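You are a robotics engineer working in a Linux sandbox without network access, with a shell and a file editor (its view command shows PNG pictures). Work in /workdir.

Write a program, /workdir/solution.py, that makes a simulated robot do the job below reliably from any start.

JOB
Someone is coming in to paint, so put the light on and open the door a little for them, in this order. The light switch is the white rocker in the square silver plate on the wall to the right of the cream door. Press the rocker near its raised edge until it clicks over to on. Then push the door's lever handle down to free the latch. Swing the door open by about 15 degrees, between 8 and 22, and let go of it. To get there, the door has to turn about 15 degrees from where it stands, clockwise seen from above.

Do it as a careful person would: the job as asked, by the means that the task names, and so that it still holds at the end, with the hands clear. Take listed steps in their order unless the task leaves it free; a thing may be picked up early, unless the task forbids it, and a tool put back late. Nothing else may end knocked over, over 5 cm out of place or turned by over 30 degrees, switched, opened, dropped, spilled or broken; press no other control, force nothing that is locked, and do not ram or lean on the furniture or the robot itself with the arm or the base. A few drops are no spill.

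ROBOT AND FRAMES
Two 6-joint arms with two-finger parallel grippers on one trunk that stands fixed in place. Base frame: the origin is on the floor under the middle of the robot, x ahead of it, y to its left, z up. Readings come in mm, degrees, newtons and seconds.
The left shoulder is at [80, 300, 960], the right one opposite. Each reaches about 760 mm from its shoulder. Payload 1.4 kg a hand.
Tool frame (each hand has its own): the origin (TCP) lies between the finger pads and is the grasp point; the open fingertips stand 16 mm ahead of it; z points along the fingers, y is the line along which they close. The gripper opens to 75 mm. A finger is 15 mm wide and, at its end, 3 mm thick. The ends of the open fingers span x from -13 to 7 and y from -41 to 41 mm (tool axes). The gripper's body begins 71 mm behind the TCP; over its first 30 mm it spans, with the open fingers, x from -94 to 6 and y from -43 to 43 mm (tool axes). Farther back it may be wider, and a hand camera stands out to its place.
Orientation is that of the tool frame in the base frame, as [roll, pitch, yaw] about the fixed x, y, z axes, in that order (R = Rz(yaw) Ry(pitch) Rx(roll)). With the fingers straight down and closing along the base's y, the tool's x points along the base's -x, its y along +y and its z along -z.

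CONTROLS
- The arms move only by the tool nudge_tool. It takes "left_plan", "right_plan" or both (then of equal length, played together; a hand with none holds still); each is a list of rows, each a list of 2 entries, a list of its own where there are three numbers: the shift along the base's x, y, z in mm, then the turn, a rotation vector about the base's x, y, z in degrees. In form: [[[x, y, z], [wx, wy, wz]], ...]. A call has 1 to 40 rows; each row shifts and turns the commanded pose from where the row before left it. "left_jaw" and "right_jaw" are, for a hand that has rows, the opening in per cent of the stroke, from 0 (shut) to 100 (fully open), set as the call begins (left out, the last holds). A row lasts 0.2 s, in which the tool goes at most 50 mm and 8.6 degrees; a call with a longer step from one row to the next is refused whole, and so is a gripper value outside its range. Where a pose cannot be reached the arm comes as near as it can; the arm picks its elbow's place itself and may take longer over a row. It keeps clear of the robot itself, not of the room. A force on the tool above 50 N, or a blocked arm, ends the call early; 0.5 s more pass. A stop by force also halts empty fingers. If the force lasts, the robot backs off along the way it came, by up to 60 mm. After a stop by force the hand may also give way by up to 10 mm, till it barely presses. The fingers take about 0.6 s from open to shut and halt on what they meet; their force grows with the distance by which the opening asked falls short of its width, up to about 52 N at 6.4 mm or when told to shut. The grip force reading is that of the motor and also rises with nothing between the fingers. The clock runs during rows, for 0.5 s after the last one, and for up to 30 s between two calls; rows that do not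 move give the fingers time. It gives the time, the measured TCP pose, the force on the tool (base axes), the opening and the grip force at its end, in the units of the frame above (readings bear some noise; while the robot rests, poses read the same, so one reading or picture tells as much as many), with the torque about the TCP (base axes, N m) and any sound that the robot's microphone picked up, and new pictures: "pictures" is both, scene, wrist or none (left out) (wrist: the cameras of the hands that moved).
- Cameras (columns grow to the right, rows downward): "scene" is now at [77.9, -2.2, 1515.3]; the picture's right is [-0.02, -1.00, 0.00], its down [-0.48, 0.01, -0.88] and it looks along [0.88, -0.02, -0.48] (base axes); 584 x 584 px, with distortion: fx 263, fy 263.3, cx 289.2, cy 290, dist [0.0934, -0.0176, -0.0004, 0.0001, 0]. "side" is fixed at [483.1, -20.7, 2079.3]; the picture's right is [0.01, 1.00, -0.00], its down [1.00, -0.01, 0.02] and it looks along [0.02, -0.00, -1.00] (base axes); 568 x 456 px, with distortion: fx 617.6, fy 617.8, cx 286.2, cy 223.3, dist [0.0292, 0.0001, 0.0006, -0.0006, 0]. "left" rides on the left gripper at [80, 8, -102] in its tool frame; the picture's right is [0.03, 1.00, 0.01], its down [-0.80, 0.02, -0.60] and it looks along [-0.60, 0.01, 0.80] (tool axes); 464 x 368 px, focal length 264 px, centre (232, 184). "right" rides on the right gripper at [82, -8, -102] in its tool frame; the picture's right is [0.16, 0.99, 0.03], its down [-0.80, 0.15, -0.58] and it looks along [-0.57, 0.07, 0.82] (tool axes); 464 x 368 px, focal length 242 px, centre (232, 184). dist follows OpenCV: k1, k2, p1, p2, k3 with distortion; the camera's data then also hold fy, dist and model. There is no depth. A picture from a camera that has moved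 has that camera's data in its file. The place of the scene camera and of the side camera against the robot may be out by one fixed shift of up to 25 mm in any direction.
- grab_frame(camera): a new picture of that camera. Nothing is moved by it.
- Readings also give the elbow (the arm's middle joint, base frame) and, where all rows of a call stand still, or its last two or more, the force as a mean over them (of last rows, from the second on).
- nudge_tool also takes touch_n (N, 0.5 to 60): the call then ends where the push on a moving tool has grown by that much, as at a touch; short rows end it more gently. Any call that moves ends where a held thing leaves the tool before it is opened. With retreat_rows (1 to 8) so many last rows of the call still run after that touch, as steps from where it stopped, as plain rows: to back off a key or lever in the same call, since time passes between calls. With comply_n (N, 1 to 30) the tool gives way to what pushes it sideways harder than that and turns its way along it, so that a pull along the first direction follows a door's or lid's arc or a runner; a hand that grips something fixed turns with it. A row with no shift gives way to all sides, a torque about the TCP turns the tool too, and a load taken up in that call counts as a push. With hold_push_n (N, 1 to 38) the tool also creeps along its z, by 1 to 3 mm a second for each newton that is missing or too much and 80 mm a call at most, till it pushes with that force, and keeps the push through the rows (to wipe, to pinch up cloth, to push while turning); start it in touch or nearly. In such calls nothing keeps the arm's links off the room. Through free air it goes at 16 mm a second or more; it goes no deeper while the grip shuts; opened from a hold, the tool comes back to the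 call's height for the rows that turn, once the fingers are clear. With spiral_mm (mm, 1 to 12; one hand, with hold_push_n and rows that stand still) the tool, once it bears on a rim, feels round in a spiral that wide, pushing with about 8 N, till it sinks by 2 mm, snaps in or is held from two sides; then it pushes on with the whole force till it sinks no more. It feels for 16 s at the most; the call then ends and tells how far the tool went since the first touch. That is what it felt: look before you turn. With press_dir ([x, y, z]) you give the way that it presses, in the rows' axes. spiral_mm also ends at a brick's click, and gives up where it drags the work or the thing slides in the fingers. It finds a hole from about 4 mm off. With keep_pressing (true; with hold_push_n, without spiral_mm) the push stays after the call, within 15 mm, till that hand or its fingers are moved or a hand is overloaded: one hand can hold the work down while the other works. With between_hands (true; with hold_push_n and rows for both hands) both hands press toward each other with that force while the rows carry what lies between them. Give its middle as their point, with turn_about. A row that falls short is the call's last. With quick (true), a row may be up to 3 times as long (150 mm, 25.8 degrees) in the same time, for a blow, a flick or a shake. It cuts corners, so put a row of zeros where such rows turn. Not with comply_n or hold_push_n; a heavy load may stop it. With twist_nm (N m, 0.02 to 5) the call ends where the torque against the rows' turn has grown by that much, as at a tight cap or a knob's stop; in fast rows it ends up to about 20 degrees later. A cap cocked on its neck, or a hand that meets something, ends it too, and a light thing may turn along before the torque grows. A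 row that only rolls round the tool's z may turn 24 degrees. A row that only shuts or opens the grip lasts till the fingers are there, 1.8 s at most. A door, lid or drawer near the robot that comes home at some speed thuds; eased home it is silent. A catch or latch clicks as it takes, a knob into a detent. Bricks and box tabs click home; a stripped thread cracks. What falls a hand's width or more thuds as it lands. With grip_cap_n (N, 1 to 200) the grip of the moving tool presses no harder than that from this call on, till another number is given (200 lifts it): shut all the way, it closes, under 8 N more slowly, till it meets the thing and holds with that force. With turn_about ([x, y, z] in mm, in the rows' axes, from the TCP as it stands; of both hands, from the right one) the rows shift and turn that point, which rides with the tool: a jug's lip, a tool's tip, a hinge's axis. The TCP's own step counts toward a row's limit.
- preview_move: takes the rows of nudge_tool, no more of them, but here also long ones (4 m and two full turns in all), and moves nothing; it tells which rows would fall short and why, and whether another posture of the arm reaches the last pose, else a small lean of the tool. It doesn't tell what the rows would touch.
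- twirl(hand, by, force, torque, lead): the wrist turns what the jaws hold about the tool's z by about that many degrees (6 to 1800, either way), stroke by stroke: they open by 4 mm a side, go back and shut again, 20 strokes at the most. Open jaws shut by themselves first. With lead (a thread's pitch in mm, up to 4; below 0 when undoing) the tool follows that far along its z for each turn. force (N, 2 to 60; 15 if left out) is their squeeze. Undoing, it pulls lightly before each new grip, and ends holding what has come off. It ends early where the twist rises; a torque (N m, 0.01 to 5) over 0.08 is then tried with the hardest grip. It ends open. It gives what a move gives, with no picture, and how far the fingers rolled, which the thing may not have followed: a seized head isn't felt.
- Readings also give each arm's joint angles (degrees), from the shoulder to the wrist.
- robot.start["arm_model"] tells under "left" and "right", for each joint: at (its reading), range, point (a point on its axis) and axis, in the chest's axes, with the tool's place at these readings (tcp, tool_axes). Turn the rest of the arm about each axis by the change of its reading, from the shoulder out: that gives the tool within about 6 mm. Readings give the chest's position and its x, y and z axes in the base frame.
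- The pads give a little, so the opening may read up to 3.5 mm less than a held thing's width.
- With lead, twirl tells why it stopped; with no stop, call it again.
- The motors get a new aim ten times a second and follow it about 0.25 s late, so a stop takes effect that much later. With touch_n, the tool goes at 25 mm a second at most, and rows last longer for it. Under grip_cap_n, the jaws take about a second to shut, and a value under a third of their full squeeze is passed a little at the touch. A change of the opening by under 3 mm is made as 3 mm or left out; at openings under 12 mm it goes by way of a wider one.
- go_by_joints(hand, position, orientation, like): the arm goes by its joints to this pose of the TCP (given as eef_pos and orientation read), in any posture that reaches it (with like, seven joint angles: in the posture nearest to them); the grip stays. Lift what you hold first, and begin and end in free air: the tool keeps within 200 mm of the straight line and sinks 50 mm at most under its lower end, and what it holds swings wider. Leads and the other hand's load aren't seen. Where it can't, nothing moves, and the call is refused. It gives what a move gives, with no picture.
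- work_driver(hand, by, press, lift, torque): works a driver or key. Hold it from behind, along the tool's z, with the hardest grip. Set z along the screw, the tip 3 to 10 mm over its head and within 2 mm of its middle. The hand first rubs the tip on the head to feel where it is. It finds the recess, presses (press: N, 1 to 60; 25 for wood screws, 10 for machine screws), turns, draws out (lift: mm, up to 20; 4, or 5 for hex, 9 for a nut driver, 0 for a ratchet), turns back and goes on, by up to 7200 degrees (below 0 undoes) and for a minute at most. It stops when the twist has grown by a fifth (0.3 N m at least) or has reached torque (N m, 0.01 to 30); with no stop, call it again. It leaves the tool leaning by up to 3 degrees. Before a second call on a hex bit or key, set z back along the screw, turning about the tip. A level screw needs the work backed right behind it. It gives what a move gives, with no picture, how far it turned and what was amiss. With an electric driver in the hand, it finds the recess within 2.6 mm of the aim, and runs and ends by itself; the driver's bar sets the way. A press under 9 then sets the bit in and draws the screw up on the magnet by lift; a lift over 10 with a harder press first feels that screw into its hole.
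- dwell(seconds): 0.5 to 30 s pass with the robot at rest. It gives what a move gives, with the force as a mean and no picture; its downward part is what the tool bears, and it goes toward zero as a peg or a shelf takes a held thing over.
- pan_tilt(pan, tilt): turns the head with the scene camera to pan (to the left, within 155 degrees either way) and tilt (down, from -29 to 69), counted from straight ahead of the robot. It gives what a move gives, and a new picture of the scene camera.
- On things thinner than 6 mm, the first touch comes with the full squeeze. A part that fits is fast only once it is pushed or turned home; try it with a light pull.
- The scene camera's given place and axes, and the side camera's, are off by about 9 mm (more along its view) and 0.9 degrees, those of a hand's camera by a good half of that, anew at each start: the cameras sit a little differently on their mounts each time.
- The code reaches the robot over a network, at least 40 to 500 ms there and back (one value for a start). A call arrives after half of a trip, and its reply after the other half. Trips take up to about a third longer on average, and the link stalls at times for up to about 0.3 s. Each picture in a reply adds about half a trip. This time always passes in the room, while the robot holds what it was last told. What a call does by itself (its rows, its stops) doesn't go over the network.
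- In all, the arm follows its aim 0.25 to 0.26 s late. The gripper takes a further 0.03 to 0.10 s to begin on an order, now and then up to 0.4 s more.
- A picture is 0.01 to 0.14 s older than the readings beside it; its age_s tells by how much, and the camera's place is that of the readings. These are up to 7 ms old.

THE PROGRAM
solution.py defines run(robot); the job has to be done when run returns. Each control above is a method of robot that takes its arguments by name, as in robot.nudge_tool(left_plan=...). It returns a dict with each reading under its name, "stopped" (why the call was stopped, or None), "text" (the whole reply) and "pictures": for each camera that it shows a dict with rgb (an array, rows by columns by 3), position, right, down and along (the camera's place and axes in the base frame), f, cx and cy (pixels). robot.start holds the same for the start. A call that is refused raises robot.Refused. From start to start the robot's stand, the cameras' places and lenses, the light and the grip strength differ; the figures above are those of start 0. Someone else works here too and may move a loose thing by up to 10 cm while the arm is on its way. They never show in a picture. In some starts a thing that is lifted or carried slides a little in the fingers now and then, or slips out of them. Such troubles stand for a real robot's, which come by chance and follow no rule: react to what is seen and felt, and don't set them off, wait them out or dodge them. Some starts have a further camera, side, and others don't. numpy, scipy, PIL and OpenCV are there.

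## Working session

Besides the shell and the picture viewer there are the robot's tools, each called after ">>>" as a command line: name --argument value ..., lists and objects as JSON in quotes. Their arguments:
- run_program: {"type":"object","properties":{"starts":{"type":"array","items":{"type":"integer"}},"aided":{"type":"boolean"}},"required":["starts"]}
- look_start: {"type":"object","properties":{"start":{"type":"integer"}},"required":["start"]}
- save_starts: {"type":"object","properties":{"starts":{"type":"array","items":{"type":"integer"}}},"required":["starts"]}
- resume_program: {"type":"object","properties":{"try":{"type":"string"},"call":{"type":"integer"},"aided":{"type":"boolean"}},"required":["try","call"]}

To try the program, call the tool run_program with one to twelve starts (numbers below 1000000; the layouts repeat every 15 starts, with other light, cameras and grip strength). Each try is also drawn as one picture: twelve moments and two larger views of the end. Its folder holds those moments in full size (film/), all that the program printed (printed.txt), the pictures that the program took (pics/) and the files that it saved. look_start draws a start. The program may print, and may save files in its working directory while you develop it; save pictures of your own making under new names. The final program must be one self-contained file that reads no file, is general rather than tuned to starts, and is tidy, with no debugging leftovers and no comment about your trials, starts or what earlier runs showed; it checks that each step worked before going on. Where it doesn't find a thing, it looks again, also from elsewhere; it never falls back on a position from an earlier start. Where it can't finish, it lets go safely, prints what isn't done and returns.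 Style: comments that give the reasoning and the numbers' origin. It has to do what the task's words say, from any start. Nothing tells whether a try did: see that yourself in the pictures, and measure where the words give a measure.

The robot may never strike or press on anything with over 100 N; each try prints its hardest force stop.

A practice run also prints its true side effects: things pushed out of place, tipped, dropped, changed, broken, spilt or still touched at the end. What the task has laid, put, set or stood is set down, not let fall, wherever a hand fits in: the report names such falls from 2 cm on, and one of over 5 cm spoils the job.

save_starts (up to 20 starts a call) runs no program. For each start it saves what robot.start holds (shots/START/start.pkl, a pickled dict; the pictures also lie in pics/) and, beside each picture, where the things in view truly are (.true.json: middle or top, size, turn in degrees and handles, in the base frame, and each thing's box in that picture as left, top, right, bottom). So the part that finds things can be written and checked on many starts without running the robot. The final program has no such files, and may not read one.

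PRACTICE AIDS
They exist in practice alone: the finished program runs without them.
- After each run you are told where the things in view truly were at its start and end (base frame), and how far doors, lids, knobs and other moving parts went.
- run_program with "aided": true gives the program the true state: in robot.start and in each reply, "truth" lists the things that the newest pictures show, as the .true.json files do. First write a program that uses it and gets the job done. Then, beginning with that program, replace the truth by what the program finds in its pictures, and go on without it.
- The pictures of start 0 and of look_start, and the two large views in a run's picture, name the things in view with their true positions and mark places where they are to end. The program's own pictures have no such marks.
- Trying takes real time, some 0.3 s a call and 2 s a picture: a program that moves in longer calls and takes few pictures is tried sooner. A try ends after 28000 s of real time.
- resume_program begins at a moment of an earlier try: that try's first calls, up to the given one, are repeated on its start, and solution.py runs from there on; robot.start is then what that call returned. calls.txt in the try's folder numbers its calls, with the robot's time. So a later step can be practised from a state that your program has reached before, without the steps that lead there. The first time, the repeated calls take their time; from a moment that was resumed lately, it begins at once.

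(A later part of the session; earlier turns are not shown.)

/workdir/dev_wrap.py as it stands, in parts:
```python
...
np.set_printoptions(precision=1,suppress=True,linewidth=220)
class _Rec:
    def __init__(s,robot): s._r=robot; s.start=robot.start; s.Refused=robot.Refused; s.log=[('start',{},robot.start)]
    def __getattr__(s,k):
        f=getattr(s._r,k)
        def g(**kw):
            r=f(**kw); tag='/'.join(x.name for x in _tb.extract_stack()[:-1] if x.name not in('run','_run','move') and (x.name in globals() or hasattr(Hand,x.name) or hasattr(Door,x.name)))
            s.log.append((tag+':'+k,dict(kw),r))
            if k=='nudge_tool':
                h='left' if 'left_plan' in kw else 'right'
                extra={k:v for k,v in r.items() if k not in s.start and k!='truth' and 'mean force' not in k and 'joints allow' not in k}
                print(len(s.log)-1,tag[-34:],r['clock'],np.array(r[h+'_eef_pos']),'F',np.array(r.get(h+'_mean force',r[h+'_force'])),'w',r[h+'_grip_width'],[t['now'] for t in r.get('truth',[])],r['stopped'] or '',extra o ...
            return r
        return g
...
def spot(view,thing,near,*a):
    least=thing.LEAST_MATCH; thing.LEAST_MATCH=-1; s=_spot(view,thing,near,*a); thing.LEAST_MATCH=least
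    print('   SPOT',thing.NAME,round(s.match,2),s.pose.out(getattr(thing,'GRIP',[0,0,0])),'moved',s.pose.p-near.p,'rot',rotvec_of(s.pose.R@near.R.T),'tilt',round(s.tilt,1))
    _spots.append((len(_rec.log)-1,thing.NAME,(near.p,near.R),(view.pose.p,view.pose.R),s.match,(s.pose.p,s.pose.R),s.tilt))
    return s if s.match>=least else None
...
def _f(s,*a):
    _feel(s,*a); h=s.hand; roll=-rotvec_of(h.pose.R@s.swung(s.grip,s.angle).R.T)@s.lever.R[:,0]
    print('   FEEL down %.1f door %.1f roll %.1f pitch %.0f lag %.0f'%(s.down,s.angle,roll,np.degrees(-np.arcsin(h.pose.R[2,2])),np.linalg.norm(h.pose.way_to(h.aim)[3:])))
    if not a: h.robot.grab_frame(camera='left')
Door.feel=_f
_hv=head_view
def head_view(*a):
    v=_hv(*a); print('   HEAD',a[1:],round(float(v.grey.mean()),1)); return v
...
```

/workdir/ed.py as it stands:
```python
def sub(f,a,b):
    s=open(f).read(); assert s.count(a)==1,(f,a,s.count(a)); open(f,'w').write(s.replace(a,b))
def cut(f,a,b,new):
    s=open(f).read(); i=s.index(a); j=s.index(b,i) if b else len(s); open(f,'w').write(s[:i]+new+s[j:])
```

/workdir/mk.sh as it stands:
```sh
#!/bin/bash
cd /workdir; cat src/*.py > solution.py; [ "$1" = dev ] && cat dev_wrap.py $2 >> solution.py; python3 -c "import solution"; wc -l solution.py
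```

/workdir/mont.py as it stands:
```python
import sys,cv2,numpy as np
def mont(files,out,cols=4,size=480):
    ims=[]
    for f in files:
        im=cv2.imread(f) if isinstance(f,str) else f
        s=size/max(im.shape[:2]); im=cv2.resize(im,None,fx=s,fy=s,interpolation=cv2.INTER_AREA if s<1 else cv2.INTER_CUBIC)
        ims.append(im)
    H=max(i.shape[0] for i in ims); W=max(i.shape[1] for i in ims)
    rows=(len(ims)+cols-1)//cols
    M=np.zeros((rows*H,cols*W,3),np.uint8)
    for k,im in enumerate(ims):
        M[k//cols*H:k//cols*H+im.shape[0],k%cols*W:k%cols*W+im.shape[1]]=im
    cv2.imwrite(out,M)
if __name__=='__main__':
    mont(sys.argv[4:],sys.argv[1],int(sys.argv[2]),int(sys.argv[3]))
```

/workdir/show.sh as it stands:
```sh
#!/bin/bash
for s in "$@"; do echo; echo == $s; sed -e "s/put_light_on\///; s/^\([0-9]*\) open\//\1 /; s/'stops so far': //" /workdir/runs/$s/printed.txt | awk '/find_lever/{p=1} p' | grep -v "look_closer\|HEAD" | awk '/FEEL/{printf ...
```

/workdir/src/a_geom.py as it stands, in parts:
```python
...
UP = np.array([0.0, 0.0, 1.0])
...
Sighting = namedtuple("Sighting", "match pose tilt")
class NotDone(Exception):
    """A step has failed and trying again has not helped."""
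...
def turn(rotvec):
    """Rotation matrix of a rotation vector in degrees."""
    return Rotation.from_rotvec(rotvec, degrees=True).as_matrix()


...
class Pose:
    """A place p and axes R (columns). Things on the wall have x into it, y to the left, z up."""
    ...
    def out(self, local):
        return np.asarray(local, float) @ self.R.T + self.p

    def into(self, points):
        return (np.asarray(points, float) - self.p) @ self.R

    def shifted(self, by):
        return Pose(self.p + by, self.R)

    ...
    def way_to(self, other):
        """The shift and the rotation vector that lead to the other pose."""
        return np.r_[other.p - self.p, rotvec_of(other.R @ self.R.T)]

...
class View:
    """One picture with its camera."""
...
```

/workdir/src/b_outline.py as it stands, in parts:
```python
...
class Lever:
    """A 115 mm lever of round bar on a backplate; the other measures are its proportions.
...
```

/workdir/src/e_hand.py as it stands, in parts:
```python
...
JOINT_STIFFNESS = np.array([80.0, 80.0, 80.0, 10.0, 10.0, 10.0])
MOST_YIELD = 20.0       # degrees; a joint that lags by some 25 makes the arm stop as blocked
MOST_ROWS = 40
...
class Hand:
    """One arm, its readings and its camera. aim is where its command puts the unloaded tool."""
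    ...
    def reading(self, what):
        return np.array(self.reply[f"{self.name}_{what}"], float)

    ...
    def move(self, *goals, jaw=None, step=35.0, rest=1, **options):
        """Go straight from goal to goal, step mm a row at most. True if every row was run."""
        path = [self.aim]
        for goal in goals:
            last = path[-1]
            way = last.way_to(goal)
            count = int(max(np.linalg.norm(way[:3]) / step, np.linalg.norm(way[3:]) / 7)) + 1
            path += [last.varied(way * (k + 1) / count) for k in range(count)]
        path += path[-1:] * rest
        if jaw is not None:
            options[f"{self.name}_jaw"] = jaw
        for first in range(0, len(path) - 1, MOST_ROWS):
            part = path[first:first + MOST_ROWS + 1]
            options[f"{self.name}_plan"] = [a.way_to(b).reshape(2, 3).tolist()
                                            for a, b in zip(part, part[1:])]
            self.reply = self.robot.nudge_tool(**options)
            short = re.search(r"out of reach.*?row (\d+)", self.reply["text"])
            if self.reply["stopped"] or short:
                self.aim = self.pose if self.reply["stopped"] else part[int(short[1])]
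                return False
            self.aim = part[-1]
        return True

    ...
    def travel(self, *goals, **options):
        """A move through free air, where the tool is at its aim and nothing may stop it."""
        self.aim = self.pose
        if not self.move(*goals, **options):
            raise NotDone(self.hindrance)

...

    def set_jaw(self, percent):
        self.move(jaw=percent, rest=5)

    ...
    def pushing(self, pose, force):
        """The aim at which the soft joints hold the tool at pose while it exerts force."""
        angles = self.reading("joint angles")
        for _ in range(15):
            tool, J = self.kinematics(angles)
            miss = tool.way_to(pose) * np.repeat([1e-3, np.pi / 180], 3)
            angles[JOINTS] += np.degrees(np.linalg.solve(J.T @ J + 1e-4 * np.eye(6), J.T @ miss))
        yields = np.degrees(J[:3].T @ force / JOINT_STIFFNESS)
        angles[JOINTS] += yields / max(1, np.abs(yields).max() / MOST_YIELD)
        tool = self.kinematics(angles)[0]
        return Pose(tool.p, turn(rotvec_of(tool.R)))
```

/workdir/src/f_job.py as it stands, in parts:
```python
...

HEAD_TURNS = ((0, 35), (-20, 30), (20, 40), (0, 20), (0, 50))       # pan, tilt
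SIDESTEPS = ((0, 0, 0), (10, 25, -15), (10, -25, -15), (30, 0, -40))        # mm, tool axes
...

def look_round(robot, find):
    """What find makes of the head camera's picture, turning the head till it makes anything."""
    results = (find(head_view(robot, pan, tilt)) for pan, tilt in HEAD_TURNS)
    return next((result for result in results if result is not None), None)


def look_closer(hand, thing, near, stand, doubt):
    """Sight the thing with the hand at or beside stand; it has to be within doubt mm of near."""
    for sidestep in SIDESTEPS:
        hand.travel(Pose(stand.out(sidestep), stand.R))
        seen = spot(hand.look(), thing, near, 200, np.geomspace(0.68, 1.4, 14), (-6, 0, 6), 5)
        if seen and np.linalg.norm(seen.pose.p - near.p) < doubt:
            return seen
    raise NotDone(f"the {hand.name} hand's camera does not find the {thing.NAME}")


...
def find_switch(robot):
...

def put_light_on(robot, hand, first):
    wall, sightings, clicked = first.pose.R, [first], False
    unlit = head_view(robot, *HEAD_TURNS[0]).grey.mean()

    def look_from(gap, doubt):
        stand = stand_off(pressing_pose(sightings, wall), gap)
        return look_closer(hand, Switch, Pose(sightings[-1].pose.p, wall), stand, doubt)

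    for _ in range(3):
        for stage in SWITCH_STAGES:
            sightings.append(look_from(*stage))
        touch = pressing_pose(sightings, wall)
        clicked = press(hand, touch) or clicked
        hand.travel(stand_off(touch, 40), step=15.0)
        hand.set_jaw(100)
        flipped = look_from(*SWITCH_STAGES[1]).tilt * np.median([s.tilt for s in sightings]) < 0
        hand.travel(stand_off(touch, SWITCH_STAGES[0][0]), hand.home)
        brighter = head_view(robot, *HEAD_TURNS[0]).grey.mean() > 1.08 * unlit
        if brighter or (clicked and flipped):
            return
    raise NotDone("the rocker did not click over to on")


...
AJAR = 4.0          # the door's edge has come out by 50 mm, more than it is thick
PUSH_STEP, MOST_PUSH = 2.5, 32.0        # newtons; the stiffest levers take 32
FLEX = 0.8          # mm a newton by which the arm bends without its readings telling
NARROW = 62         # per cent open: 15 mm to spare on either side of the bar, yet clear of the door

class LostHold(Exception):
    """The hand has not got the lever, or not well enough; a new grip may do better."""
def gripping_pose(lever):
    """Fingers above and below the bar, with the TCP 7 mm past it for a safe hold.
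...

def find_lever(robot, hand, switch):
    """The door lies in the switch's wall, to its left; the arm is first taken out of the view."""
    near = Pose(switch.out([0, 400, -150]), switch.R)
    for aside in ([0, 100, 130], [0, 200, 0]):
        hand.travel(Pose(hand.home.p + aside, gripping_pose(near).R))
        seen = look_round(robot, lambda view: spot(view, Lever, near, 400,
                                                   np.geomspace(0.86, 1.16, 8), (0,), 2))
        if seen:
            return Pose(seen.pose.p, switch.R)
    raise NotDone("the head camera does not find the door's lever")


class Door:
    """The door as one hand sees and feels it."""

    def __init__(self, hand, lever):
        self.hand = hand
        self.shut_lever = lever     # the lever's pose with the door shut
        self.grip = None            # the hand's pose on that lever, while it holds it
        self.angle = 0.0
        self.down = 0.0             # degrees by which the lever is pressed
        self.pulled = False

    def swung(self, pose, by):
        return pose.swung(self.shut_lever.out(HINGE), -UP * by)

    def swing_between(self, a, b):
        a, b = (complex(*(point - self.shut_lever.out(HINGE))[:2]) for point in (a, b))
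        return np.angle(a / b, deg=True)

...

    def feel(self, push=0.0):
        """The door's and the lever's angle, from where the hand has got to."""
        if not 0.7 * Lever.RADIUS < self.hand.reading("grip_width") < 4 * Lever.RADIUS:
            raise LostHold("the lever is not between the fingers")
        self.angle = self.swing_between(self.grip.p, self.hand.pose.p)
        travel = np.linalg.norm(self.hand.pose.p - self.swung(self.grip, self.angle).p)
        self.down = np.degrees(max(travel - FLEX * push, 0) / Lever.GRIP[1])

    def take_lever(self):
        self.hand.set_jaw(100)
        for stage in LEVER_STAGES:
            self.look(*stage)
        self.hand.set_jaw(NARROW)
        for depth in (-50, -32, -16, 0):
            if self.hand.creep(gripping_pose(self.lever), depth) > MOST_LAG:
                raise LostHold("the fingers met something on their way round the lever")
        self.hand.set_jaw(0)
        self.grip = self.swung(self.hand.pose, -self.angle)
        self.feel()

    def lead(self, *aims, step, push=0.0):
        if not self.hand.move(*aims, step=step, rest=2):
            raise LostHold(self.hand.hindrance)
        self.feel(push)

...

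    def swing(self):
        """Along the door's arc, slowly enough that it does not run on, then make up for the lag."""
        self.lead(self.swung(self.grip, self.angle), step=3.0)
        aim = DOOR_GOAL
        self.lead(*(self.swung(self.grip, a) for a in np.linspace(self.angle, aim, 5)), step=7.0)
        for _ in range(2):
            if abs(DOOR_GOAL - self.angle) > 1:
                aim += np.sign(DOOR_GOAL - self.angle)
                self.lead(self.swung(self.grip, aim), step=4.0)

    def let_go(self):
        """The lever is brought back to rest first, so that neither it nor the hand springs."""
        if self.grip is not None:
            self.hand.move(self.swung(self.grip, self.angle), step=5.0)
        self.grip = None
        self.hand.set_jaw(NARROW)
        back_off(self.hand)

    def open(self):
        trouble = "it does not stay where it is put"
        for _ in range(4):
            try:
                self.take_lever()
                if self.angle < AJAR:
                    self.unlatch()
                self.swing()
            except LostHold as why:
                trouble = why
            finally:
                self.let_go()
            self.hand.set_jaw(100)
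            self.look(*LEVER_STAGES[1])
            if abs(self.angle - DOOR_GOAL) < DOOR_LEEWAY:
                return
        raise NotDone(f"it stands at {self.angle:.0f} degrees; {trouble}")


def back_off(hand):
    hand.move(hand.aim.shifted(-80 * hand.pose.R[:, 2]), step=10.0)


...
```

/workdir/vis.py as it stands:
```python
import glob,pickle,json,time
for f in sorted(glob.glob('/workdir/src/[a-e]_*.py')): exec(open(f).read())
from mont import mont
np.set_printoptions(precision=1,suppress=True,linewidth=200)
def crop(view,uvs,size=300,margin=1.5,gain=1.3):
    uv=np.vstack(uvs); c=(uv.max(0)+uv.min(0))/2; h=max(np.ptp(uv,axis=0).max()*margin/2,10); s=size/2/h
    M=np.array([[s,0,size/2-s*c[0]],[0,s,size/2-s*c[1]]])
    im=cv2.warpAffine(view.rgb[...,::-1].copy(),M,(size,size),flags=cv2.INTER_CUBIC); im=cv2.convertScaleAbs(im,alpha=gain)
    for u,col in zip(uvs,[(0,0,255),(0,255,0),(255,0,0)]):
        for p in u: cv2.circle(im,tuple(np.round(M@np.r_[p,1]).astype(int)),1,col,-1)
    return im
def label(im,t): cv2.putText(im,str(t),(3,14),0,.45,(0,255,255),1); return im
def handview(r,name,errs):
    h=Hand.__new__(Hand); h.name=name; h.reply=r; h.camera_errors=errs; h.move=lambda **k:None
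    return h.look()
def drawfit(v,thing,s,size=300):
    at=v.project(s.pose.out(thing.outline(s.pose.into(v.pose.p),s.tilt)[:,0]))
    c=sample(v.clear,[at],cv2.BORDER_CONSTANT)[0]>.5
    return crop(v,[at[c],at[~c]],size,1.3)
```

>>> run_program --starts '[5,6]' --aided true

```text
start 5: the program ran to its end; ended at 195 s after 105 calls; force stops 0; side effects: none; picture: runs/006_start5/film.png
truly, at the start (base frame, mm): light switch rocker middle [739.0, -168.0, 1185.0], turned to -7.0 degrees (shut -7.0, open 7.0); door lever middle [736.0, 295.0, 1013.0], turned to -0.0 degrees (shut 0.0, open 40.0); door middle [710.0, 582.0, 991.0], turned to 0.0 degrees (shut 0.0, open 100.0)
truly, at the end (base frame, mm): light switch rocker middle [739.0, -168.0, 1185.0], turned to 7.0 degrees (shut -7.0, open 7.0); door lever middle [565.0, 295.0, 1013.0], turned to -0.0 degrees (shut 0.0, open 40.0); door middle [611.0, 580.0, 991.0], turned to 14.4 degrees (shut 0.0, open 100.0)
truly, parts that move: light switch rocker turns from -7 (shut) to 7 (open) degrees: -7 at the start, -7 to 7 on the way, 7 at the end; door lever turns from 0 (shut) to 40 (open) degrees: -0 at the start, -0 to 40 on the way, -0 at the end; door turns from 0 (shut) to 100 (open) degrees: 0 at the start, 0 to 14.4 on the way, 14.4 at the end
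.8 [619.4 306.3 934.2] F [ 3.   9.7 14.6] w 13.8 [7.0, 40.0, 5.0]  {'stops so far': 1}
   FEEL down 34.4 door 5.1 roll 44.2 pitch 17 lag 33
91 open/unlatch/bear/lead 164.6 [621.  306.8 937.1] F [ 2.2  9.3 13.4] w 13.8 [7.0, 40.0, 5.1]  {'stops so far': 1}
   FEEL down 33.9 door 4.9 roll 44.1 pitch 16 lag 29
92 open/unlatch/bear/lead 166.4 [621.1 307.4 938.1] F [-0.7  7.2 11.4] w 13.8 [7.0, 40.0, 5.1]  {'stops so far': 1}
   FEEL down 34.4 door 4.9 roll 44.1 pitch 16 lag 24
93 open/unlatch/bear/lead 168.3 [621.2 308.5 940.4] F [1.7 6.3 8.4] w 13.8 [7.0, 39.9, 5.1]  {'stops so far': 1}
   FEEL down 34.1 door 4.9 roll 44.2 pitch 15 lag 20
94 open/unlatch/bear/lead 170.1 [621.9 309.6 942. ] F [0.2 4.3 6.6] w 13.8 [7.0, 39.3, 5.1]  {'stops so far': 1}
   FEEL down 34.1 door 4.9 roll 43.7 pitch 14 lag 15
95 open/unlatch/bear/lead 171.9 [622.8 312.3 945.3] F [3.7 3.7 4.6] w 13.8 [7.0, 37.3, 5.1]  {'stops so far': 1}
   FEEL down 32.8 door 4.8 roll 42.2 pitch 14 lag 11
96 open/unlatch/bear/lead 173.8 [624.3 316.2 950.6] F [2.7 1.6 1.7] w 13.5 [7.0, 33.7, 5.1]  {'stops so far': 1}
   FEEL down 30.2 door 4.7 roll 39.3 pitch 12 lag 8
97 open/unlatch/bear/lead 175.8 [625.9 320.9 957.9] F [2.7 1.3 0.2] w 13.8 [7.0, 29.0, 5.1]  {'stops so far': 1}
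   FEEL down 26.3 door 4.5 roll 35.5 pitch 11 lag 5
98 open/swing/lead 180.4 [628.  338.4 997.2] F [-6.1  1.  -0.1] w 13.5 [7.0, -0.0, 4.3]  {'heard': 'thud', 'stops so far': 1}
   FEEL down 1.6 door 4.4 roll 1.7 pitch 33 lag 2
99 open/swing/lead 185.7 [518.  353.6 996.3] F [6.6 1.8 0.6] w 13.5 [7.0, -0.0, 14.4]  {'stops so far': 1}
   FEEL down 1.3 door 14.6 roll 1.8 pitch 33 lag 2
100 open/let_go 186.7 [518.1 352.8 996.4] F [-2.1  2.2 -1.6] w 13.5 [7.0, -0.0, 14.4]  {'stops so far': 1}
101 open/let_go/set_jaw 188.5 [517.8 355.6 996.3] F [-2.3  0.4 -1.2] w 46.4 [7.0, -0.0, 14.4]  {'stops so far': 1}
102 open/let_go/back_off 191.1 [ 454.9  365.9 1043.3] F [2.8 0.1 1. ] w 46.4 [7.0, -0.0, 14.4]  {'stops so far': 1}
103 open/set_jaw 193.0 [ 454.2  365.6 1041.9] F [ 1.3 -0.8 -0.1] w 75.1 [7.0, -0.0, 14.4]  {'stops so far': 1}
104 open/look/look_closer/travel 194.0 [ 439.3  387.  1044.4] F [ 0.8 -0.3 -3.5] w 75.1 [7.0, -0.0, 14.4]  {'stops so far': 1}
105 open/look/look_closer/look 194.8 [ 439.3  387.  1044.4] F [-0.  -0.8 -2.4] w 75.1 [7.0, -0.0, 14.4]  {'stops so far': 1}
   SPOT door lever 0.52 [512.3 357.9 995.9] moved [-1.3  1.2  2. ] rot [-3.   0.6 -0.5] tilt 0.0
Done: the light is on and the door stands open by 15 degrees.

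start 6: the program ran to its end; ended at 67 s after 33 calls; force stops 1, the hardest at 50 N; side effects: none; picture: runs/006_start6/film.png
truly, at the start (base frame, mm): light switch rocker middle [651.0, -284.0, 1200.0], turned to -7.0 degrees (shut -7.0, open 7.0); door lever middle [680.0, 178.0, 1028.0], turned to -0.0 degrees (shut 0.0, open 40.0); door middle [675.0, 466.0, 1006.0], turned to 0.0 degrees (shut 0.0, open 100.0)
truly, at the end (base frame, mm): light switch rocker middle [651.0, -284.0, 1200.0], turned to 7.0 degrees (shut -7.0, open 7.0); door lever middle [680.0, 178.0, 1028.0], turned to -0.0 degrees (shut 0.0, open 40.0); door middle [675.0, 466.0, 1006.0], turned to 0.0 degrees (shut 0.0, open 100.0)
truly, parts that move: light switch rocker turns from -7 (shut) to 7 (open) degrees: -7 at the start, -7 to 7 on the way, 7 at the end; door lever turns from 0 (shut) to 40 (open) degrees: -0 at the start, -0 to 1.6 on the way, -0 at the end; door turns from 0 (shut) to 100 (open) degrees: 0 at the start, 0 to 0 on the way, 0 at the end
 -282.6 1181.2] F [-8.  -0.  -2.2] w 0.0 [-6.7, -0.0, 0.0]  
17 put_light_on/press/creep 31.9 [ 628.6 -282.7 1181.2] F [-10.1   0.3  -2.1] w 0.0 [-6.4, -0.0, 0.0]  
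18 put_light_on/press/creep 33.4 [ 629.  -282.7 1181.1] F [-13.9   0.6  -3.3] w 0.0 [-6.1, -0.0, 0.0]  
19 put_light_on/press/creep 34.7 [ 629.1 -282.8 1181. ] F [-14.6  -0.   -2.8] w 0.0 [-5.9, -0.0, 0.0]  
20 put_light_on/press/creep 36.1 [ 630.8 -282.7 1180.9] F [-13.9   0.1  -2.8] w 0.0 [-1.8, -0.0, 0.0]  
21 put_light_on/press/creep 37.5 [ 634.9 -282.6 1180.6] F [-11.4   0.5  -2.9] w 0.0 [7.0, -0.0, 0.0]  {'heard': 'click'}
22 put_light_on/travel 39.0 [ 601.5 -283.2 1164.6] F [4.5 1.  1.2] w 0.0 [7.0, -0.0, 0.0]  
23 put_light_on/set_jaw 41.6 [ 601.7 -283.2 1164.2] F [-0.2  0.2 -0.3] w 74.5 [7.0, -0.0, 0.0]  
24 put_light_on/look_closer/travel 43.0 [ 562.1 -284.6 1149.1] F [4.5 0.8 0.9] w 74.5 [7.0, -0.0, 0.0]  
25 put_light_on/look_closer/look 44.0 [ 562.2 -284.5 1149. ] F [4.  0.6 0.7] w 74.5 [7.0, -0.0, 0.0]  
   SPOT light switch 0.8 [ 665.4 -281.4 1214.8] moved [ 7.3  1.3 11.2] rot [ 0.2 -0.5  4. ] tilt -11.4
26 put_light_on/travel 49.9 [ 393.4 -300.2  889.2] F [-4.3  0.9 -0.3] w 74.5 [7.0, -0.0, 0.0]  
   HEAD (0, 35) 165.2
28 find_lever/travel 55.3 [ 394.1  400.7 1020.1] F [ 3.2 -0.1  1.7] w 75.1 [7.0, -0.0, 0.0]  
   HEAD (0, 35) 163.9
   SPOT door lever 0.5 [827.7 273.3 818.5] moved [ 196.6   87.5 -207.2] rot [0.9 1.6 0.3] tilt 0.0
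30 open/take_lever/set_jaw 59.8 [ 394.2  400.7 1020.1] F [ 2.6 -0.   1.2] w 75.1 [7.0, -0.0, 0.0]  
31 take_lever/look/look_closer/travel 62.4 [621.9 330.3 930.9] F [-1.7  0.4  0.4] w 74.8 [7.0, 1.6, -0.0] stopped in row 10 (left hand): the force on the tool passed its limit at 50 N (the readings are from after the stop); the commanded pose is now the measured one {'stops so far': '1, the hardest at 50 N', 'stopped in row 10 (left hand)': 'the force on the tool passed its limit at 50 N (the readings are from after the stop); the commanded pose is now the measured one'}
32 open/let_go/set_jaw 64.4 [623.  330.5 932.3] F [0.1 0.2 0.2] w 47.0 [7.0, -0.0, 0.0]  {'stops so far': '1, the hardest at 50 N'}
33 open/let_go/back_off 67.2 [562.1 331.4 979.7] F [ 3.5  0.9 -1.2] w 47.0 [7.0, -0.0, 0.0]  {'stops so far': '1, the hardest at 50 N'}
Not done: the light is on, but the door is not open as asked (stopped in row 10 (left hand): the force on the tool passed its limit at 50 N (the readings are from after the stop); the commanded pose is now the measured one).
```

```bash
cd /workdir && cat > spots.py <<'E'
from vis import *
import sys
ims=[]
for run in sys.argv[2:]:
    log=pickle.load(open(f'runs/{run}/log.pkl','rb')); sp=pickle.load(open(f'runs/{run}/spots.pkl','rb'))
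    for i,name,near,vp,match,pose,tilt in sp:
        if sys.argv[1] not in name: continue
        cam,pic=list(log[i][2]['pictures'].items())[0]
        v=View(pic); v.pose=Pose(*vp)
        ims.append(label(drawfit(v,Lever if 'lever' in name else Switch,Sighting(match,Pose(*pose),tilt),250),f'{run[9:]} {cam} {match:.2f}'))
    for t,k,r in log:
        if 'grab_frame' in t and sys.argv[1]=='lever':
            im=np.zeros((464,464,3),np.uint8); im[:368]=np.array(r['pictures']['left']['rgb'])[...,::-1]; ims.append(cv2.resize(im[40:340,80:380],(250,250)))
mont(ims,'pics/a.png',6,250)
E
python3 spots.py lever 006_start6 006_start5; ./show.sh 006_start5 | head -70
```

```text
== 006_start5

24 find_lever/travel 45.5 [ 397.1  400.8 1016.3] F [ 3.7 -0.6  1.9] w 75.1 [7.0, -0.0, 0.0]  
   SPOT door lever 0.5 [ 657.1  379.7 1004.8] moved [-22.3  24.   -8.4] rot [ 0.3 -0.9 -0.7] tilt 0.0
26 take_lever/set_jaw 49.8 [ 397.1  400.8 1016.3] F [ 2.7 -0.2  1.6] w 75.1 [7.0, -0.0, 0.0]  
   SPOT door lever 0.54 [665.9 345.  998. ] moved [  7.8 -35.1  -2.9] rot [-2.6 -0.2 -1.3] tilt 0.0
   SPOT door lever 0.53 [667.8 341.5 997.6] moved [ 1.8 -3.5  3.3] rot [-2.4  0.2 -0.1] tilt 0.0
   SPOT door lever 0.54 [668.  340.7 998.3] moved [ 0.4 -0.5  3.4] rot [-1.9  0.3  0.2] tilt 0.0
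33 take_lever/set_jaw 63.0 [ 616.   350.7 1037.6] F [-2.4  0.8 -0. ] w 47.0 [7.0, -0.0, 0.0]  
34 take_lever/creep 65.1 [ 633.9  337.9 1023.3] F [-6.7  0.9 -1.1] w 47.0 [7.0, -0.0, 0.0]  
35 take_lever/creep 66.9 [ 647.6  338.1 1010.7] F [-6.6  0.6 -0.7] w 47.0 [7.0, -0.0, 0.0]  
36 take_lever/creep 68.5 [ 662.7  338.9 1004.3] F [-7.2  0.4 -1.3] w 47.0 [7.0, -0.0, 0.0]  
37 take_lever/creep 70.3 [674.1 341.1 993.4] F [-7.8 -0.1 -1.2] w 47.0 [7.0, -0.0, 0.0]  
38 take_lever/set_jaw 72.3 [675.5 341.  996. ] F [-4.5 -1.2  0.9] w 13.2 [7.0, -0.0, 0.1]   <dn 0.0 door -0.0 roll 0.0 p 34 lag 4>
40 unlatch/bear/lead 74.5 [675.5 340.4 991.9] F [-0.2 -2.   4.5] w 13.2 [7.0, 1.9, 0.1]   <dn 1.3 door 0.0 roll 2.5 p 34 lag 5>
41 unlatch/bear/lead 76.3 [676.1 339.5 986. ] F [-2.5 -1.3  6.7] w 13.2 [7.0, 5.0, -0.0]   <dn 3.6 door -0.0 roll 5.6 p 34 lag 9>
42 unlatch/bear/lead 78.4 [676.  337.3 979.9] F [-2.7 -0.7  7.8] w 13.2 [7.0, 8.3, -0.0]   <dn 6.1 door -0.0 roll 8.9 p 34 lag 14>
43 unlatch/bear/lead 80.4 [675.8 332.5 972.1] F [-2.8  0.5 10.4] w 13.2 [7.0, 12.4, -0.0]   <dn 10.1 door 0.0 roll 13.1 p 34 lag 18>
44 unlatch/bear/lead 82.4 [675.  328.5 962.8] F [-6.2  2.4 13.1] w 13.2 [7.0, 17.4, -0.0]   <dn 14.9 door 0.1 roll 17.8 p 35 lag 22>
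45 unlatch/bear/lead 84.5 [674.7 322.8 953.6] F [-3.9  4.5 15.5] w 13.2 [7.0, 23.4, -0.0]   <dn 19.9 door 0.1 roll 23.6 p 34 lag 26>
46 unlatch/bear/lead 86.5 [674.3 316.4 944.4] F [-2.6  6.3 17.2] w 13.2 [7.0, 29.5, -0.0]   <dn 25.2 door 0.2 roll 29.5 p 34 lag 30>
47 unlatch/bear/lead 88.3 [674.1 307.5 935.2] F [-6.7  9.  18.3] w 13.2 [7.0, 36.3, -0.0]   <dn 31.1 door 0.2 roll 35.9 p 33 lag 33>
48 unlatch/bear/lead 90.2 [673.2 301.5 926.4] F [-9.6 11.6 20.2] w 13.2 [7.0, 40.0, -0.0]   <dn 36.2 door 0.3 roll 39.2 p 33 lag 36>
49 unlatch/bear/lead 92.0 [672.4 299.4 922. ] F [-13.6  14.3  21.9] w 13.2 [7.0, 40.0, -0.0]   <dn 37.8 door 0.4 roll 39.5 p 34 lag 40>
50 unlatch/bear/lead 93.9 [677.8 310.5 941.7] F [-16.9  15.8  23.1] w 13.2 [7.0, 36.7, -0.0] stopped in row 4 (left hand): the arm was blocked (hand on something outside); the commanded pose is now the measured one {1, 'stopped in row 4 (left hand)': 'the arm 
51 let_go 97.3 [674.4 337.  991.5] F [14.1  0.5  3.5] w 13.2 [7.0, 2.6, 0.1]  {1}
52 let_go/set_jaw 99.2 [669.2 331.4 983.4] F [4.  0.5 1.2] w 46.2 [7.0, -0.0, 0.1]  {'heard': 'thud', 1}
53 let_go/back_off 101.8 [ 606.8  325.  1022.6] F [5.1 0.6 0.6] w 46.2 [7.0, -0.0, 0.1]  {1}
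54 set_jaw 104.0 [ 606.9  325.8 1022.2] F [-0.1  0.2  0. ] w 75.1 [7.0, -0.0, 0.1]  {1}
   SPOT door lever 0.54 [663.8 345.2 999. ] moved [2.3 5.8 3.8] rot [-2.2  0.4  1.1] tilt 0.0
57 take_lever/set_jaw 109.4 [ 580.5  349.5 1050.6] F [ 4.5 -0.7  1.3] w 75.1 [7.0, -0.0, 0.1]  {1}
   SPOT door lever 0.56 [667.9 342.8 993.6] moved [ 3.5 -2.6 -1.1] rot [-2.7  0.  -0.3] tilt 0.0
   SPOT door lever 0.54 [679.9 336.  989.2] moved [ 9.5 -8.  -0.8] rot [-2.7  0.8 -1.5] tilt 0.0
   SPOT door lever 0.5 [665.5 341.2 999. ] moved [-13.4   5.8  12.7] rot [-2.   0.4  0.6] tilt 0.0
64 take_lever/set_jaw 122.4 [ 627.8  343.1 1029.9] F [-5.4  0.8 -1.2] w 47.0 [7.0, -0.0, 0.1]  {1}
65 take_lever/creep 123.9 [ 631.3  337.7 1027.9] F [-6.3  1.1 -1.2] w 47.0 [7.0, -0.0, 0.1]  {1}
66 take_lever/creep 125.7 [ 644.5  338.  1014.4] F [-7.3  0.4 -1.3] w 47.0 [7.0, -0.0, 0.1]  {1}
67 take_lever/creep 127.3 [ 656.2  339.  1005.3] F [-7.3  0.4 -0.8] w 47.0 [7.0, -0.0, 0.1]  {1}
68 take_lever/creep 128.9 [671.3 341.5 999.3] F [-7.4 -0.1 -1.1] w 47.0 [7.0, -0.0, 0.1]  {1}
69 take_lever/set_jaw 130.8 [671.4 340.8 998.3] F [-6.5 -0.9 -0.1] w 13.8 [7.0, -0.0, 0.1]  {1} <dn 0.0 door 0.4 roll -0.0 p 34 lag 4>
71 unlatch/bear/lead 133.0 [672.1 340.3 994.2] F [ 5.  -2.1  5.2] w 13.8 [7.0, 1.8, 0.1]  {1} <dn 1.2 door 0.4 roll 2.7 p 33 lag 5>
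72 unlatch/bear/lead 134.8 [672.  339.2 988.8] F [ 1.4 -1.1  5.8] w 13.8 [7.0, 4.8, 0.1]  {1} <dn 3.3 door 0.4 roll 5.8 p 33 lag 10>
73 unlatch/bear/lead 136.8 [671.6 336.9 982.8] F [0.3 0.1 8. ] w 13.8 [7.0, 8.0, 0.1]  {1} <dn 5.8 door 0.4 roll 9.1 p 32 lag 14>
74 unlatch/bear/lead 138.9 [671.3 332.7 973.8] F [ 1.8  0.4 10.9] w 13.8 [7.0, 13.0, 0.1]  {1} <dn 10.4 door 0.5 roll 14.1 p 32 lag 19>
75 unlatch/bear/lead 140.9 [671.2 328.5 964.8] F [ 0.2  1.9 12.4] w 13.8 [7.0, 17.9, 0.1]  {1} <dn 15.0 door 0.5 roll 19.1 p 31 lag 24>
76 unlatch/bear/lead 142.9 [671.3 324.1 956.6] F [-1.5  3.5 13.8] w 13.8 [7.0, 23.0, 0.1]  {1} <dn 19.2 door 0.5 roll 24.2 p 30 lag 28>
77 unlatch/bear/lead 145.0 [670.5 317.7 945.3] F [ 1.5  6.  16.5] w 13.8 [7.0, 29.2, 0.1]  {1} <dn 25.6 door 0.6 roll 30.4 p 28 lag 32>
78 unlatch/bear/lead 146.9 [671.4 310.4 937.3] F [ 1.5  8.9 17.3] w 13.8 [7.0, 35.2, 0.0]  {1} <dn 30.4 door 0.5 roll 36.4 p 27 lag 35>
79 unlatch/bear/lead 148.5 [672.5 304.4 931.5] F [ 0.8 10.4 17.9] w 13.8 [7.0, 40.0, 0.0]  {1} <dn 33.9 door 0.4 roll 41.3 p 25 lag 36>
80 unlatch/bear/lead 150.1 [673.  303.5 931.5] F [-2.  10.7 18.5] w 13.8 [7.0, 40.0, -0.0]  {1} <dn 33.0 door 0.4 roll 42.2 p 24 lag 39>
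81 unlatch/bear/lead 151.5 [669.7 303.8 931.8] F [ 2.6 10.1 17.3] w 13.8 [7.0, 40.0, 0.3]  {1} <dn 32.7 door 0.7 roll 42.2 p 23 lag 38>
82 unlatch/bear/lead 152.8 [661.1 303.8 932. ] F [ 1.7 10.2 17.8] w 13.8 [7.0, 40.0, 1.1]  {1} <dn 32.6 door 1.4 roll 42.5 p 22 lag 38>
83 unlatch/bear/lead 154.0 [653.7 304.  932.4] F [ 0.8  9.6 16.8] w 13.8 [7.0, 40.0, 1.8]  {1} <dn 32.3 door 2.1 roll 42.9 p 21 lag 37>
84 unlatch/bear/lead 155.2 [647.6 304.2 932.4] F [ 1.8 10.2 16.4] w 13.8 [7.0, 40.0, 2.4]  {1} <dn 32.2 door 2.6 roll 43.3 p 20 lag 37>
85 unlatch/bear/lead 156.4 [639.7 304.5 932.6] F [ 1.8 10.1 16.5] w 13.8 [7.0, 40.0, 3.1]  {1} <dn 32.1 door 3.3 roll 43.5 p 19 lag 37>
86 unlatch/bear/lead 157.7 [633.1 305.1 933. ] F [ 2.6 10.2 16.4] w 13.8 [7.0, 40.0, 3.8]  {1} <dn 31.7 door 3.9 roll 43.9 p 18 lag 36>
87 unlatch/bear/lead 158.9 [625.8 305.6 933.1] F [ 1.6  9.3 15.7] w 13.8 [7.0, 40.0, 4.4]  {1} <dn 31.6 door 4.5 roll 44.2 p 17 lag 36>
88 unlatch/bear/lead 160.1 [620.8 306.  933.5] F [ 2.4  8.5 15.2] w 13.8 [7.0, 40.0, 4.9]  {1} <dn 32.5 door 4.9 roll 44.2 p 17 lag 35>
89 unlatch/bear/lead 161.4 [620.8 305.7 933.5] F [ 2.4  9.7 14.7] w 13.8 [7.0, 40.0, 4.9]  {1} <dn 33.8 door 4.9 roll 44.2 p 17 lag 35>
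90 unlatch/bear/lead 162.8 [619.4 306.3 934.2] F [ 3.   9.7 14.6] w 13.8 [7.0, 40.0, 5.0]  {1} <dn 34.4 door 5.1 roll 44.2 p 17 lag 33>
91 unlatch/bear/lead 164.6 [621.  306.8 937.1] F [ 2.2  9.3 13.4] w 13.8 [7.0, 40.0, 5.1]  {1} <dn 33.9 door 4.9 roll 44.1 p 16 lag 29>
92 unlatch/bear/lead 166.4 [621.1 307.4 938.1] F [-0.7  7.2 11.4] w 13.8 [7.0, 40.0, 5.1]  {1} <dn 34.4 door 4.9 roll 44.1 p 16 lag 24>
93 unlatch/bear/lead 168.3 [621.2 308.5 940.4] F [1.7 6.3 8.4] w 13.8 [7.0, 39.9, 5.1]  {1} <dn 34.1 door 4.9 roll 44.2 p 15 lag 20>
94 unlatch/bear/lead 170.1 [621.9 309.6 942. ] F [0.2 4.3 6.6] w 13.8 [7.0, 39.3, 5.1]  {1} <dn 34.1 door 4.9 roll 43.7 p 14 lag 15>
95 unlatch/bear/lead 171.9 [622.8 312.3 945.3] F [3.7 3.7 4.6] w 13.8 [7.0, 37.3, 5.1]  {1} <dn 32.8 door 4.8 roll 42.2 p 14 lag 11>
96 unlatch/bear/lead 173.8 [624.3 316.2 950.6] F [2.7 1.6 1.7] w 13.5 [7.0, 33.7, 5.1]  {1} <dn 30.2 door 4.7 roll 39.3 p 12 lag 8>
97 unlatch/bear/lead 175.8 [625.9 320.9 957.9] F [2.7 1.3 0.2] w 13.8 [7.0, 29.0, 5.1]  {1} <dn 26.3 door 4.5 roll 35.5 p 11 lag 5>
98 swing/lead 180.4 [628.  338.4 997.2] F [-6.1  1.  -0.1] w 13.5 [7.0, -0.0, 4.3]  {'heard': 'thud', 1} <dn 1.6 door 4.4 roll 1.7 p 33 lag 2>
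99 swing/lead 185.7 [518.  353.6 996.3] F [6.6 1.8 0.6] w 13.5 [7.0, -0.0, 14.4]  {1} <dn 1.3 door 14.6 roll 1.8 p 33 lag 2>
```

View /workdir/pics/a.png

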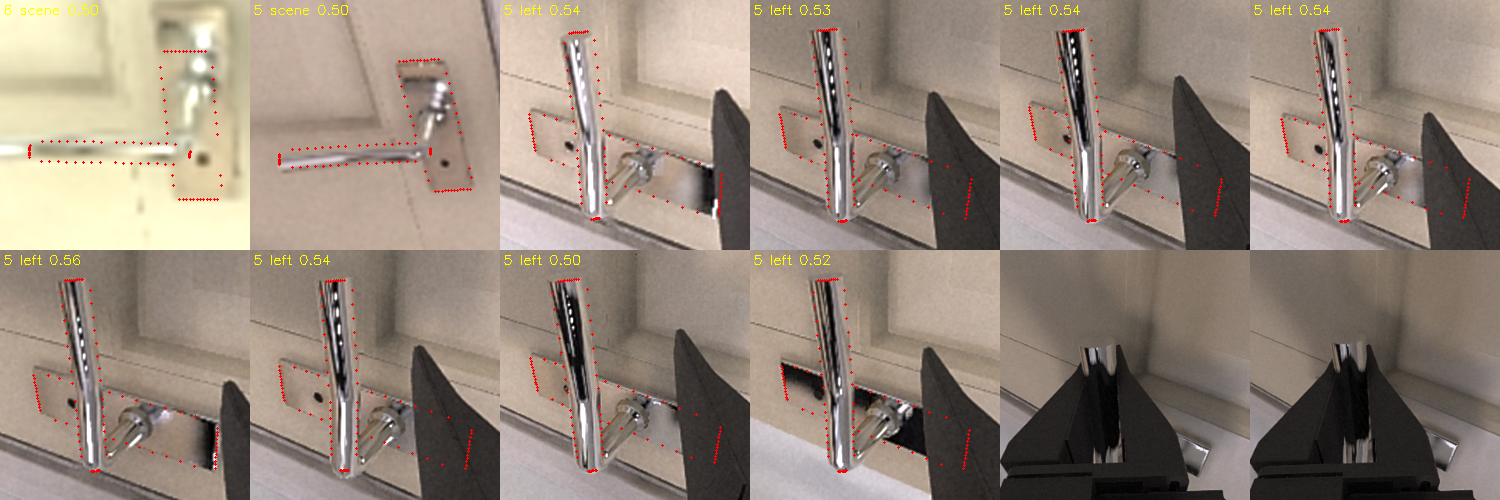

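```bash
cd /workdir && python3 - <<'E'
from ed import *
import pickle,re
log=pickle.load(open('runs/005_start5/log.pkl','rb'))
print(re.search(r"out of reach.*?row (\d+)", log[70][2]['text']))
f='src/e_hand.py'
sub(f,'MOST_YIELD = 20.0       # degrees; a joint that lags by some 25 makes the arm stop as blocked','MOST_YIELD = 35.0       # degrees; a tool that lags by 45 makes the arm stop as blocked')
sub(f,'np.abs(yields).max() / MOST_YIELD','np.linalg.norm(J[3:] @ yields) / MOST_YIELD')
sub(f,'''    def set_jaw(self''','''    def back_off(self, distance):
        self.move(self.aim.shifted(-distance * self.pose.R[:, 2]), step=10.0)

    def set_jaw(self''')
f='src/f_job.py'
cut(f,'def look_round','def look_closer','''def look_round(robot, find):
    """Turn the head till two of find's sightings agree. The nearer one is the safer to go by."""
    earlier = []
    for pan, tilt in HEAD_TURNS:
        seen = find(head_view(robot, pan, tilt))
        if seen:
            for other in earlier:
                if np.linalg.norm(seen.pose.p - other.pose.p) < 90:     # a tenth of the distance
                    return min(seen, other, key=lambda sighting: sighting.pose.p[0])
            earlier.append(seen)
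    return None


''')
sub(f,'HEAD_TURNS = ((0, 35), (-20, 30), (20, 40), (0, 20), (0, 50))       # pan, tilt','HEAD_TURNS = ((0, 35), (-15, 30), (15, 40), (0, 22), (0, 50), (-25, 40), (25, 30))      # pan, tilt')
sub(f,'''def put_light_on(robot, hand, first):
    wall, sightings, clicked = first.pose.R, [first], False
''','''def put_light_on(robot, hand):
    """Returns the switch's pose as the hand has found it, which also tells where the wall is."""
    sightings = [find_switch(robot)]
    wall, clicked = sightings[0].pose.R, False
''')
sub(f,'''(clicked and flipped):
            return
''','''(clicked and flipped):
            return Pose(sightings[-1].pose.p, wall)
''')
cut(f,'def find_lever','class Door','''def find_lever(robot, hand, switch):
    """The door lies in the switch's wall, to its left; the arm is first taken out of the view."""
    near = Pose(switch.out([0, 400, -150]), switch.R)

    def find(view):
        # The lever is too small in this picture to tell its distance: the wall gives that.
        seen = spot(view, Lever, near, 400, np.geomspace(0.88, 1.14, 7), (0,), 2)
        if seen is None:
            return None
        eye, bar = switch.into([view.pose.p, seen.pose.out(Lever.KINK)])
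        bar = eye + (bar - eye) * (Lever.KINK[0] - eye[0]) / (bar[0] - eye[0])
        return seen._replace(pose=Pose(switch.out(bar - Lever.KINK), switch.R))

    for aside in ([0, 100, 130], [0, 200, 0]):
        hand.travel(Pose(hand.home.p + aside, gripping_pose(near).R))
        seen = look_round(robot, find)
        if seen:
            return seen.pose
    raise NotDone("the head camera does not find the door's lever")


''')
sub(f,"FLEX = 0.8          # mm a newton by which the arm bends without its readings telling\n","TWIST = 4.5         # degrees by which the hand's roll leads the lever: 0.8 N m from the wrist\n")
cut(f,'    def feel(self','    def take_lever','''    def feel(self):
        """The hand's travel tells the door's angle, and its roll the lever's."""
        if not 0.7 * Lever.RADIUS < self.hand.reading("grip_width") < 4 * Lever.RADIUS:
            raise LostHold("the lever is not between the fingers")
        pose = self.hand.pose
        self.angle = self.swing_between(self.grip.p, pose.p)
        self.down = -self.swung(self.grip, self.angle).way_to(pose)[3:] @ self.lever.R[:, 0]

''')
cut(f,'    def lead(self','    def swing(self','''    def lead(self, *aims, step):
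        if not self.hand.move(*aims, step=step, rest=2):
            raise LostHold(self.hand.hindrance)
        self.feel()

    def bear(self, push, twist, angle):
        """Push along the lever's arc and lead it by twist degrees; draw the door to that angle.

        Going from where the hand is lets the lever itself guide it round the spindle. The round
        bar does not guide its pitch, so that is kept as it was at the grip.
        """
        lever = self.swung(self.shut_lever, angle)
        spindle = -lever.R[:, 0]
        pressed = turn(spindle * self.down)
        pose = Pose(self.swung(self.hand.pose, angle - self.angle).p,
                    pressed @ self.swung(self.grip, angle).R)
        self.lead(self.hand.pushing(pose.swung(lever.p, spindle * twist), pressed @ -UP * push),
                  step=8.0)

    def press_lever(self):
        """Push harder step by step till the lever is down. Returns the push that it takes."""
        push, angle, stalled = 0.0, self.angle, False
        while self.down < 37 and not stalled and push < MOST_PUSH:      # a lever goes some 40 degrees
            push, before = push + PUSH_STEP, self.down
            self.bear(push, TWIST, angle)
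            stalled = self.down > 28 and self.down - before < 1.5
        if self.down < 20:
            raise LostHold("the lever does not go down")
        return push

    def unlatch(self):
        """Lever down, door just out of its frame, lever gently up again."""
        push = self.press_lever()
        self.pulled, angle = True, self.angle
        while self.angle < AJAR:
            lag = angle - self.angle        # a degree is 11 mm at the lever, or a pull of some 15 N
            if lag > 1.5:
                raise LostHold("the door does not come with the lever down")
            if lag > 0.7:
                push = min(push + PUSH_STEP, MOST_PUSH)
            angle += 0.6
            self.bear(push, TWIST / 2, angle)
        while push > PUSH_STEP and self.down > 2 * TWIST:
            push -= PUSH_STEP
            self.bear(push, -TWIST, AJAR + 1)
        self.lead(self.swung(self.grip, AJAR + 1), step=1.5)

''')
sub(f,'''        self.lead(self.swung(self.grip, self.angle), step=3.0)
''','')
sub(f,'back_off(self.hand)','self.hand.back_off(80)')
sub(f,'''DOOR_LEEWAY:
                return
''','''DOOR_LEEWAY:
                self.hand.back_off(50)
                return self.angle
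''')
cut(f,'def back_off(hand)','','''# ---------------------------------------------------------------- the job

def run(robot):
    right, left = Hand(robot, "right"), Hand(robot, "left")
    try:
        switch = put_light_on(robot, right)
    except (NotDone, robot.Refused) as why:
        print(f"Not done: the light is not on, and so the door was left shut ({why}).")
        right.move(right.home, step=15.0)
        return
    try:
        angle = Door(left, find_lever(robot, left, switch)).open()
    except (NotDone, robot.Refused) as why:
        print(f"Not done: the light is on, but the door was not seen to be open as asked ({why}).")
        return
    print(f"Done: the light is on and the door stands open by {angle:.0f} degrees.")
''')
f='dev_wrap.py'
sub(f,"    if not a: h.robot.grab_frame(camera='left')\n","    if _tb.extract_stack()[-2].name=='take_lever': h.robot.grab_frame(camera='left')\n")
# keep the reply short: details go to a file, a summary is printed
sub(f,"class _Rec:","import builtins as _b\n_out=open('detail.txt','w')\ndef print(*a):\n    _b.print(*a,file=_out,flush=True)\n    if str(a[0]).startswith(('Done','Not done')): _b.print(*a)\nclass _Rec:")
E
sed -i 's/printed.txt/detail.txt/' show.sh; ./mk.sh dev
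```

```text
<re.Match object; span=(305, 358), match='out of reach, approached as far as the arm can: r>
832 solution.py
```

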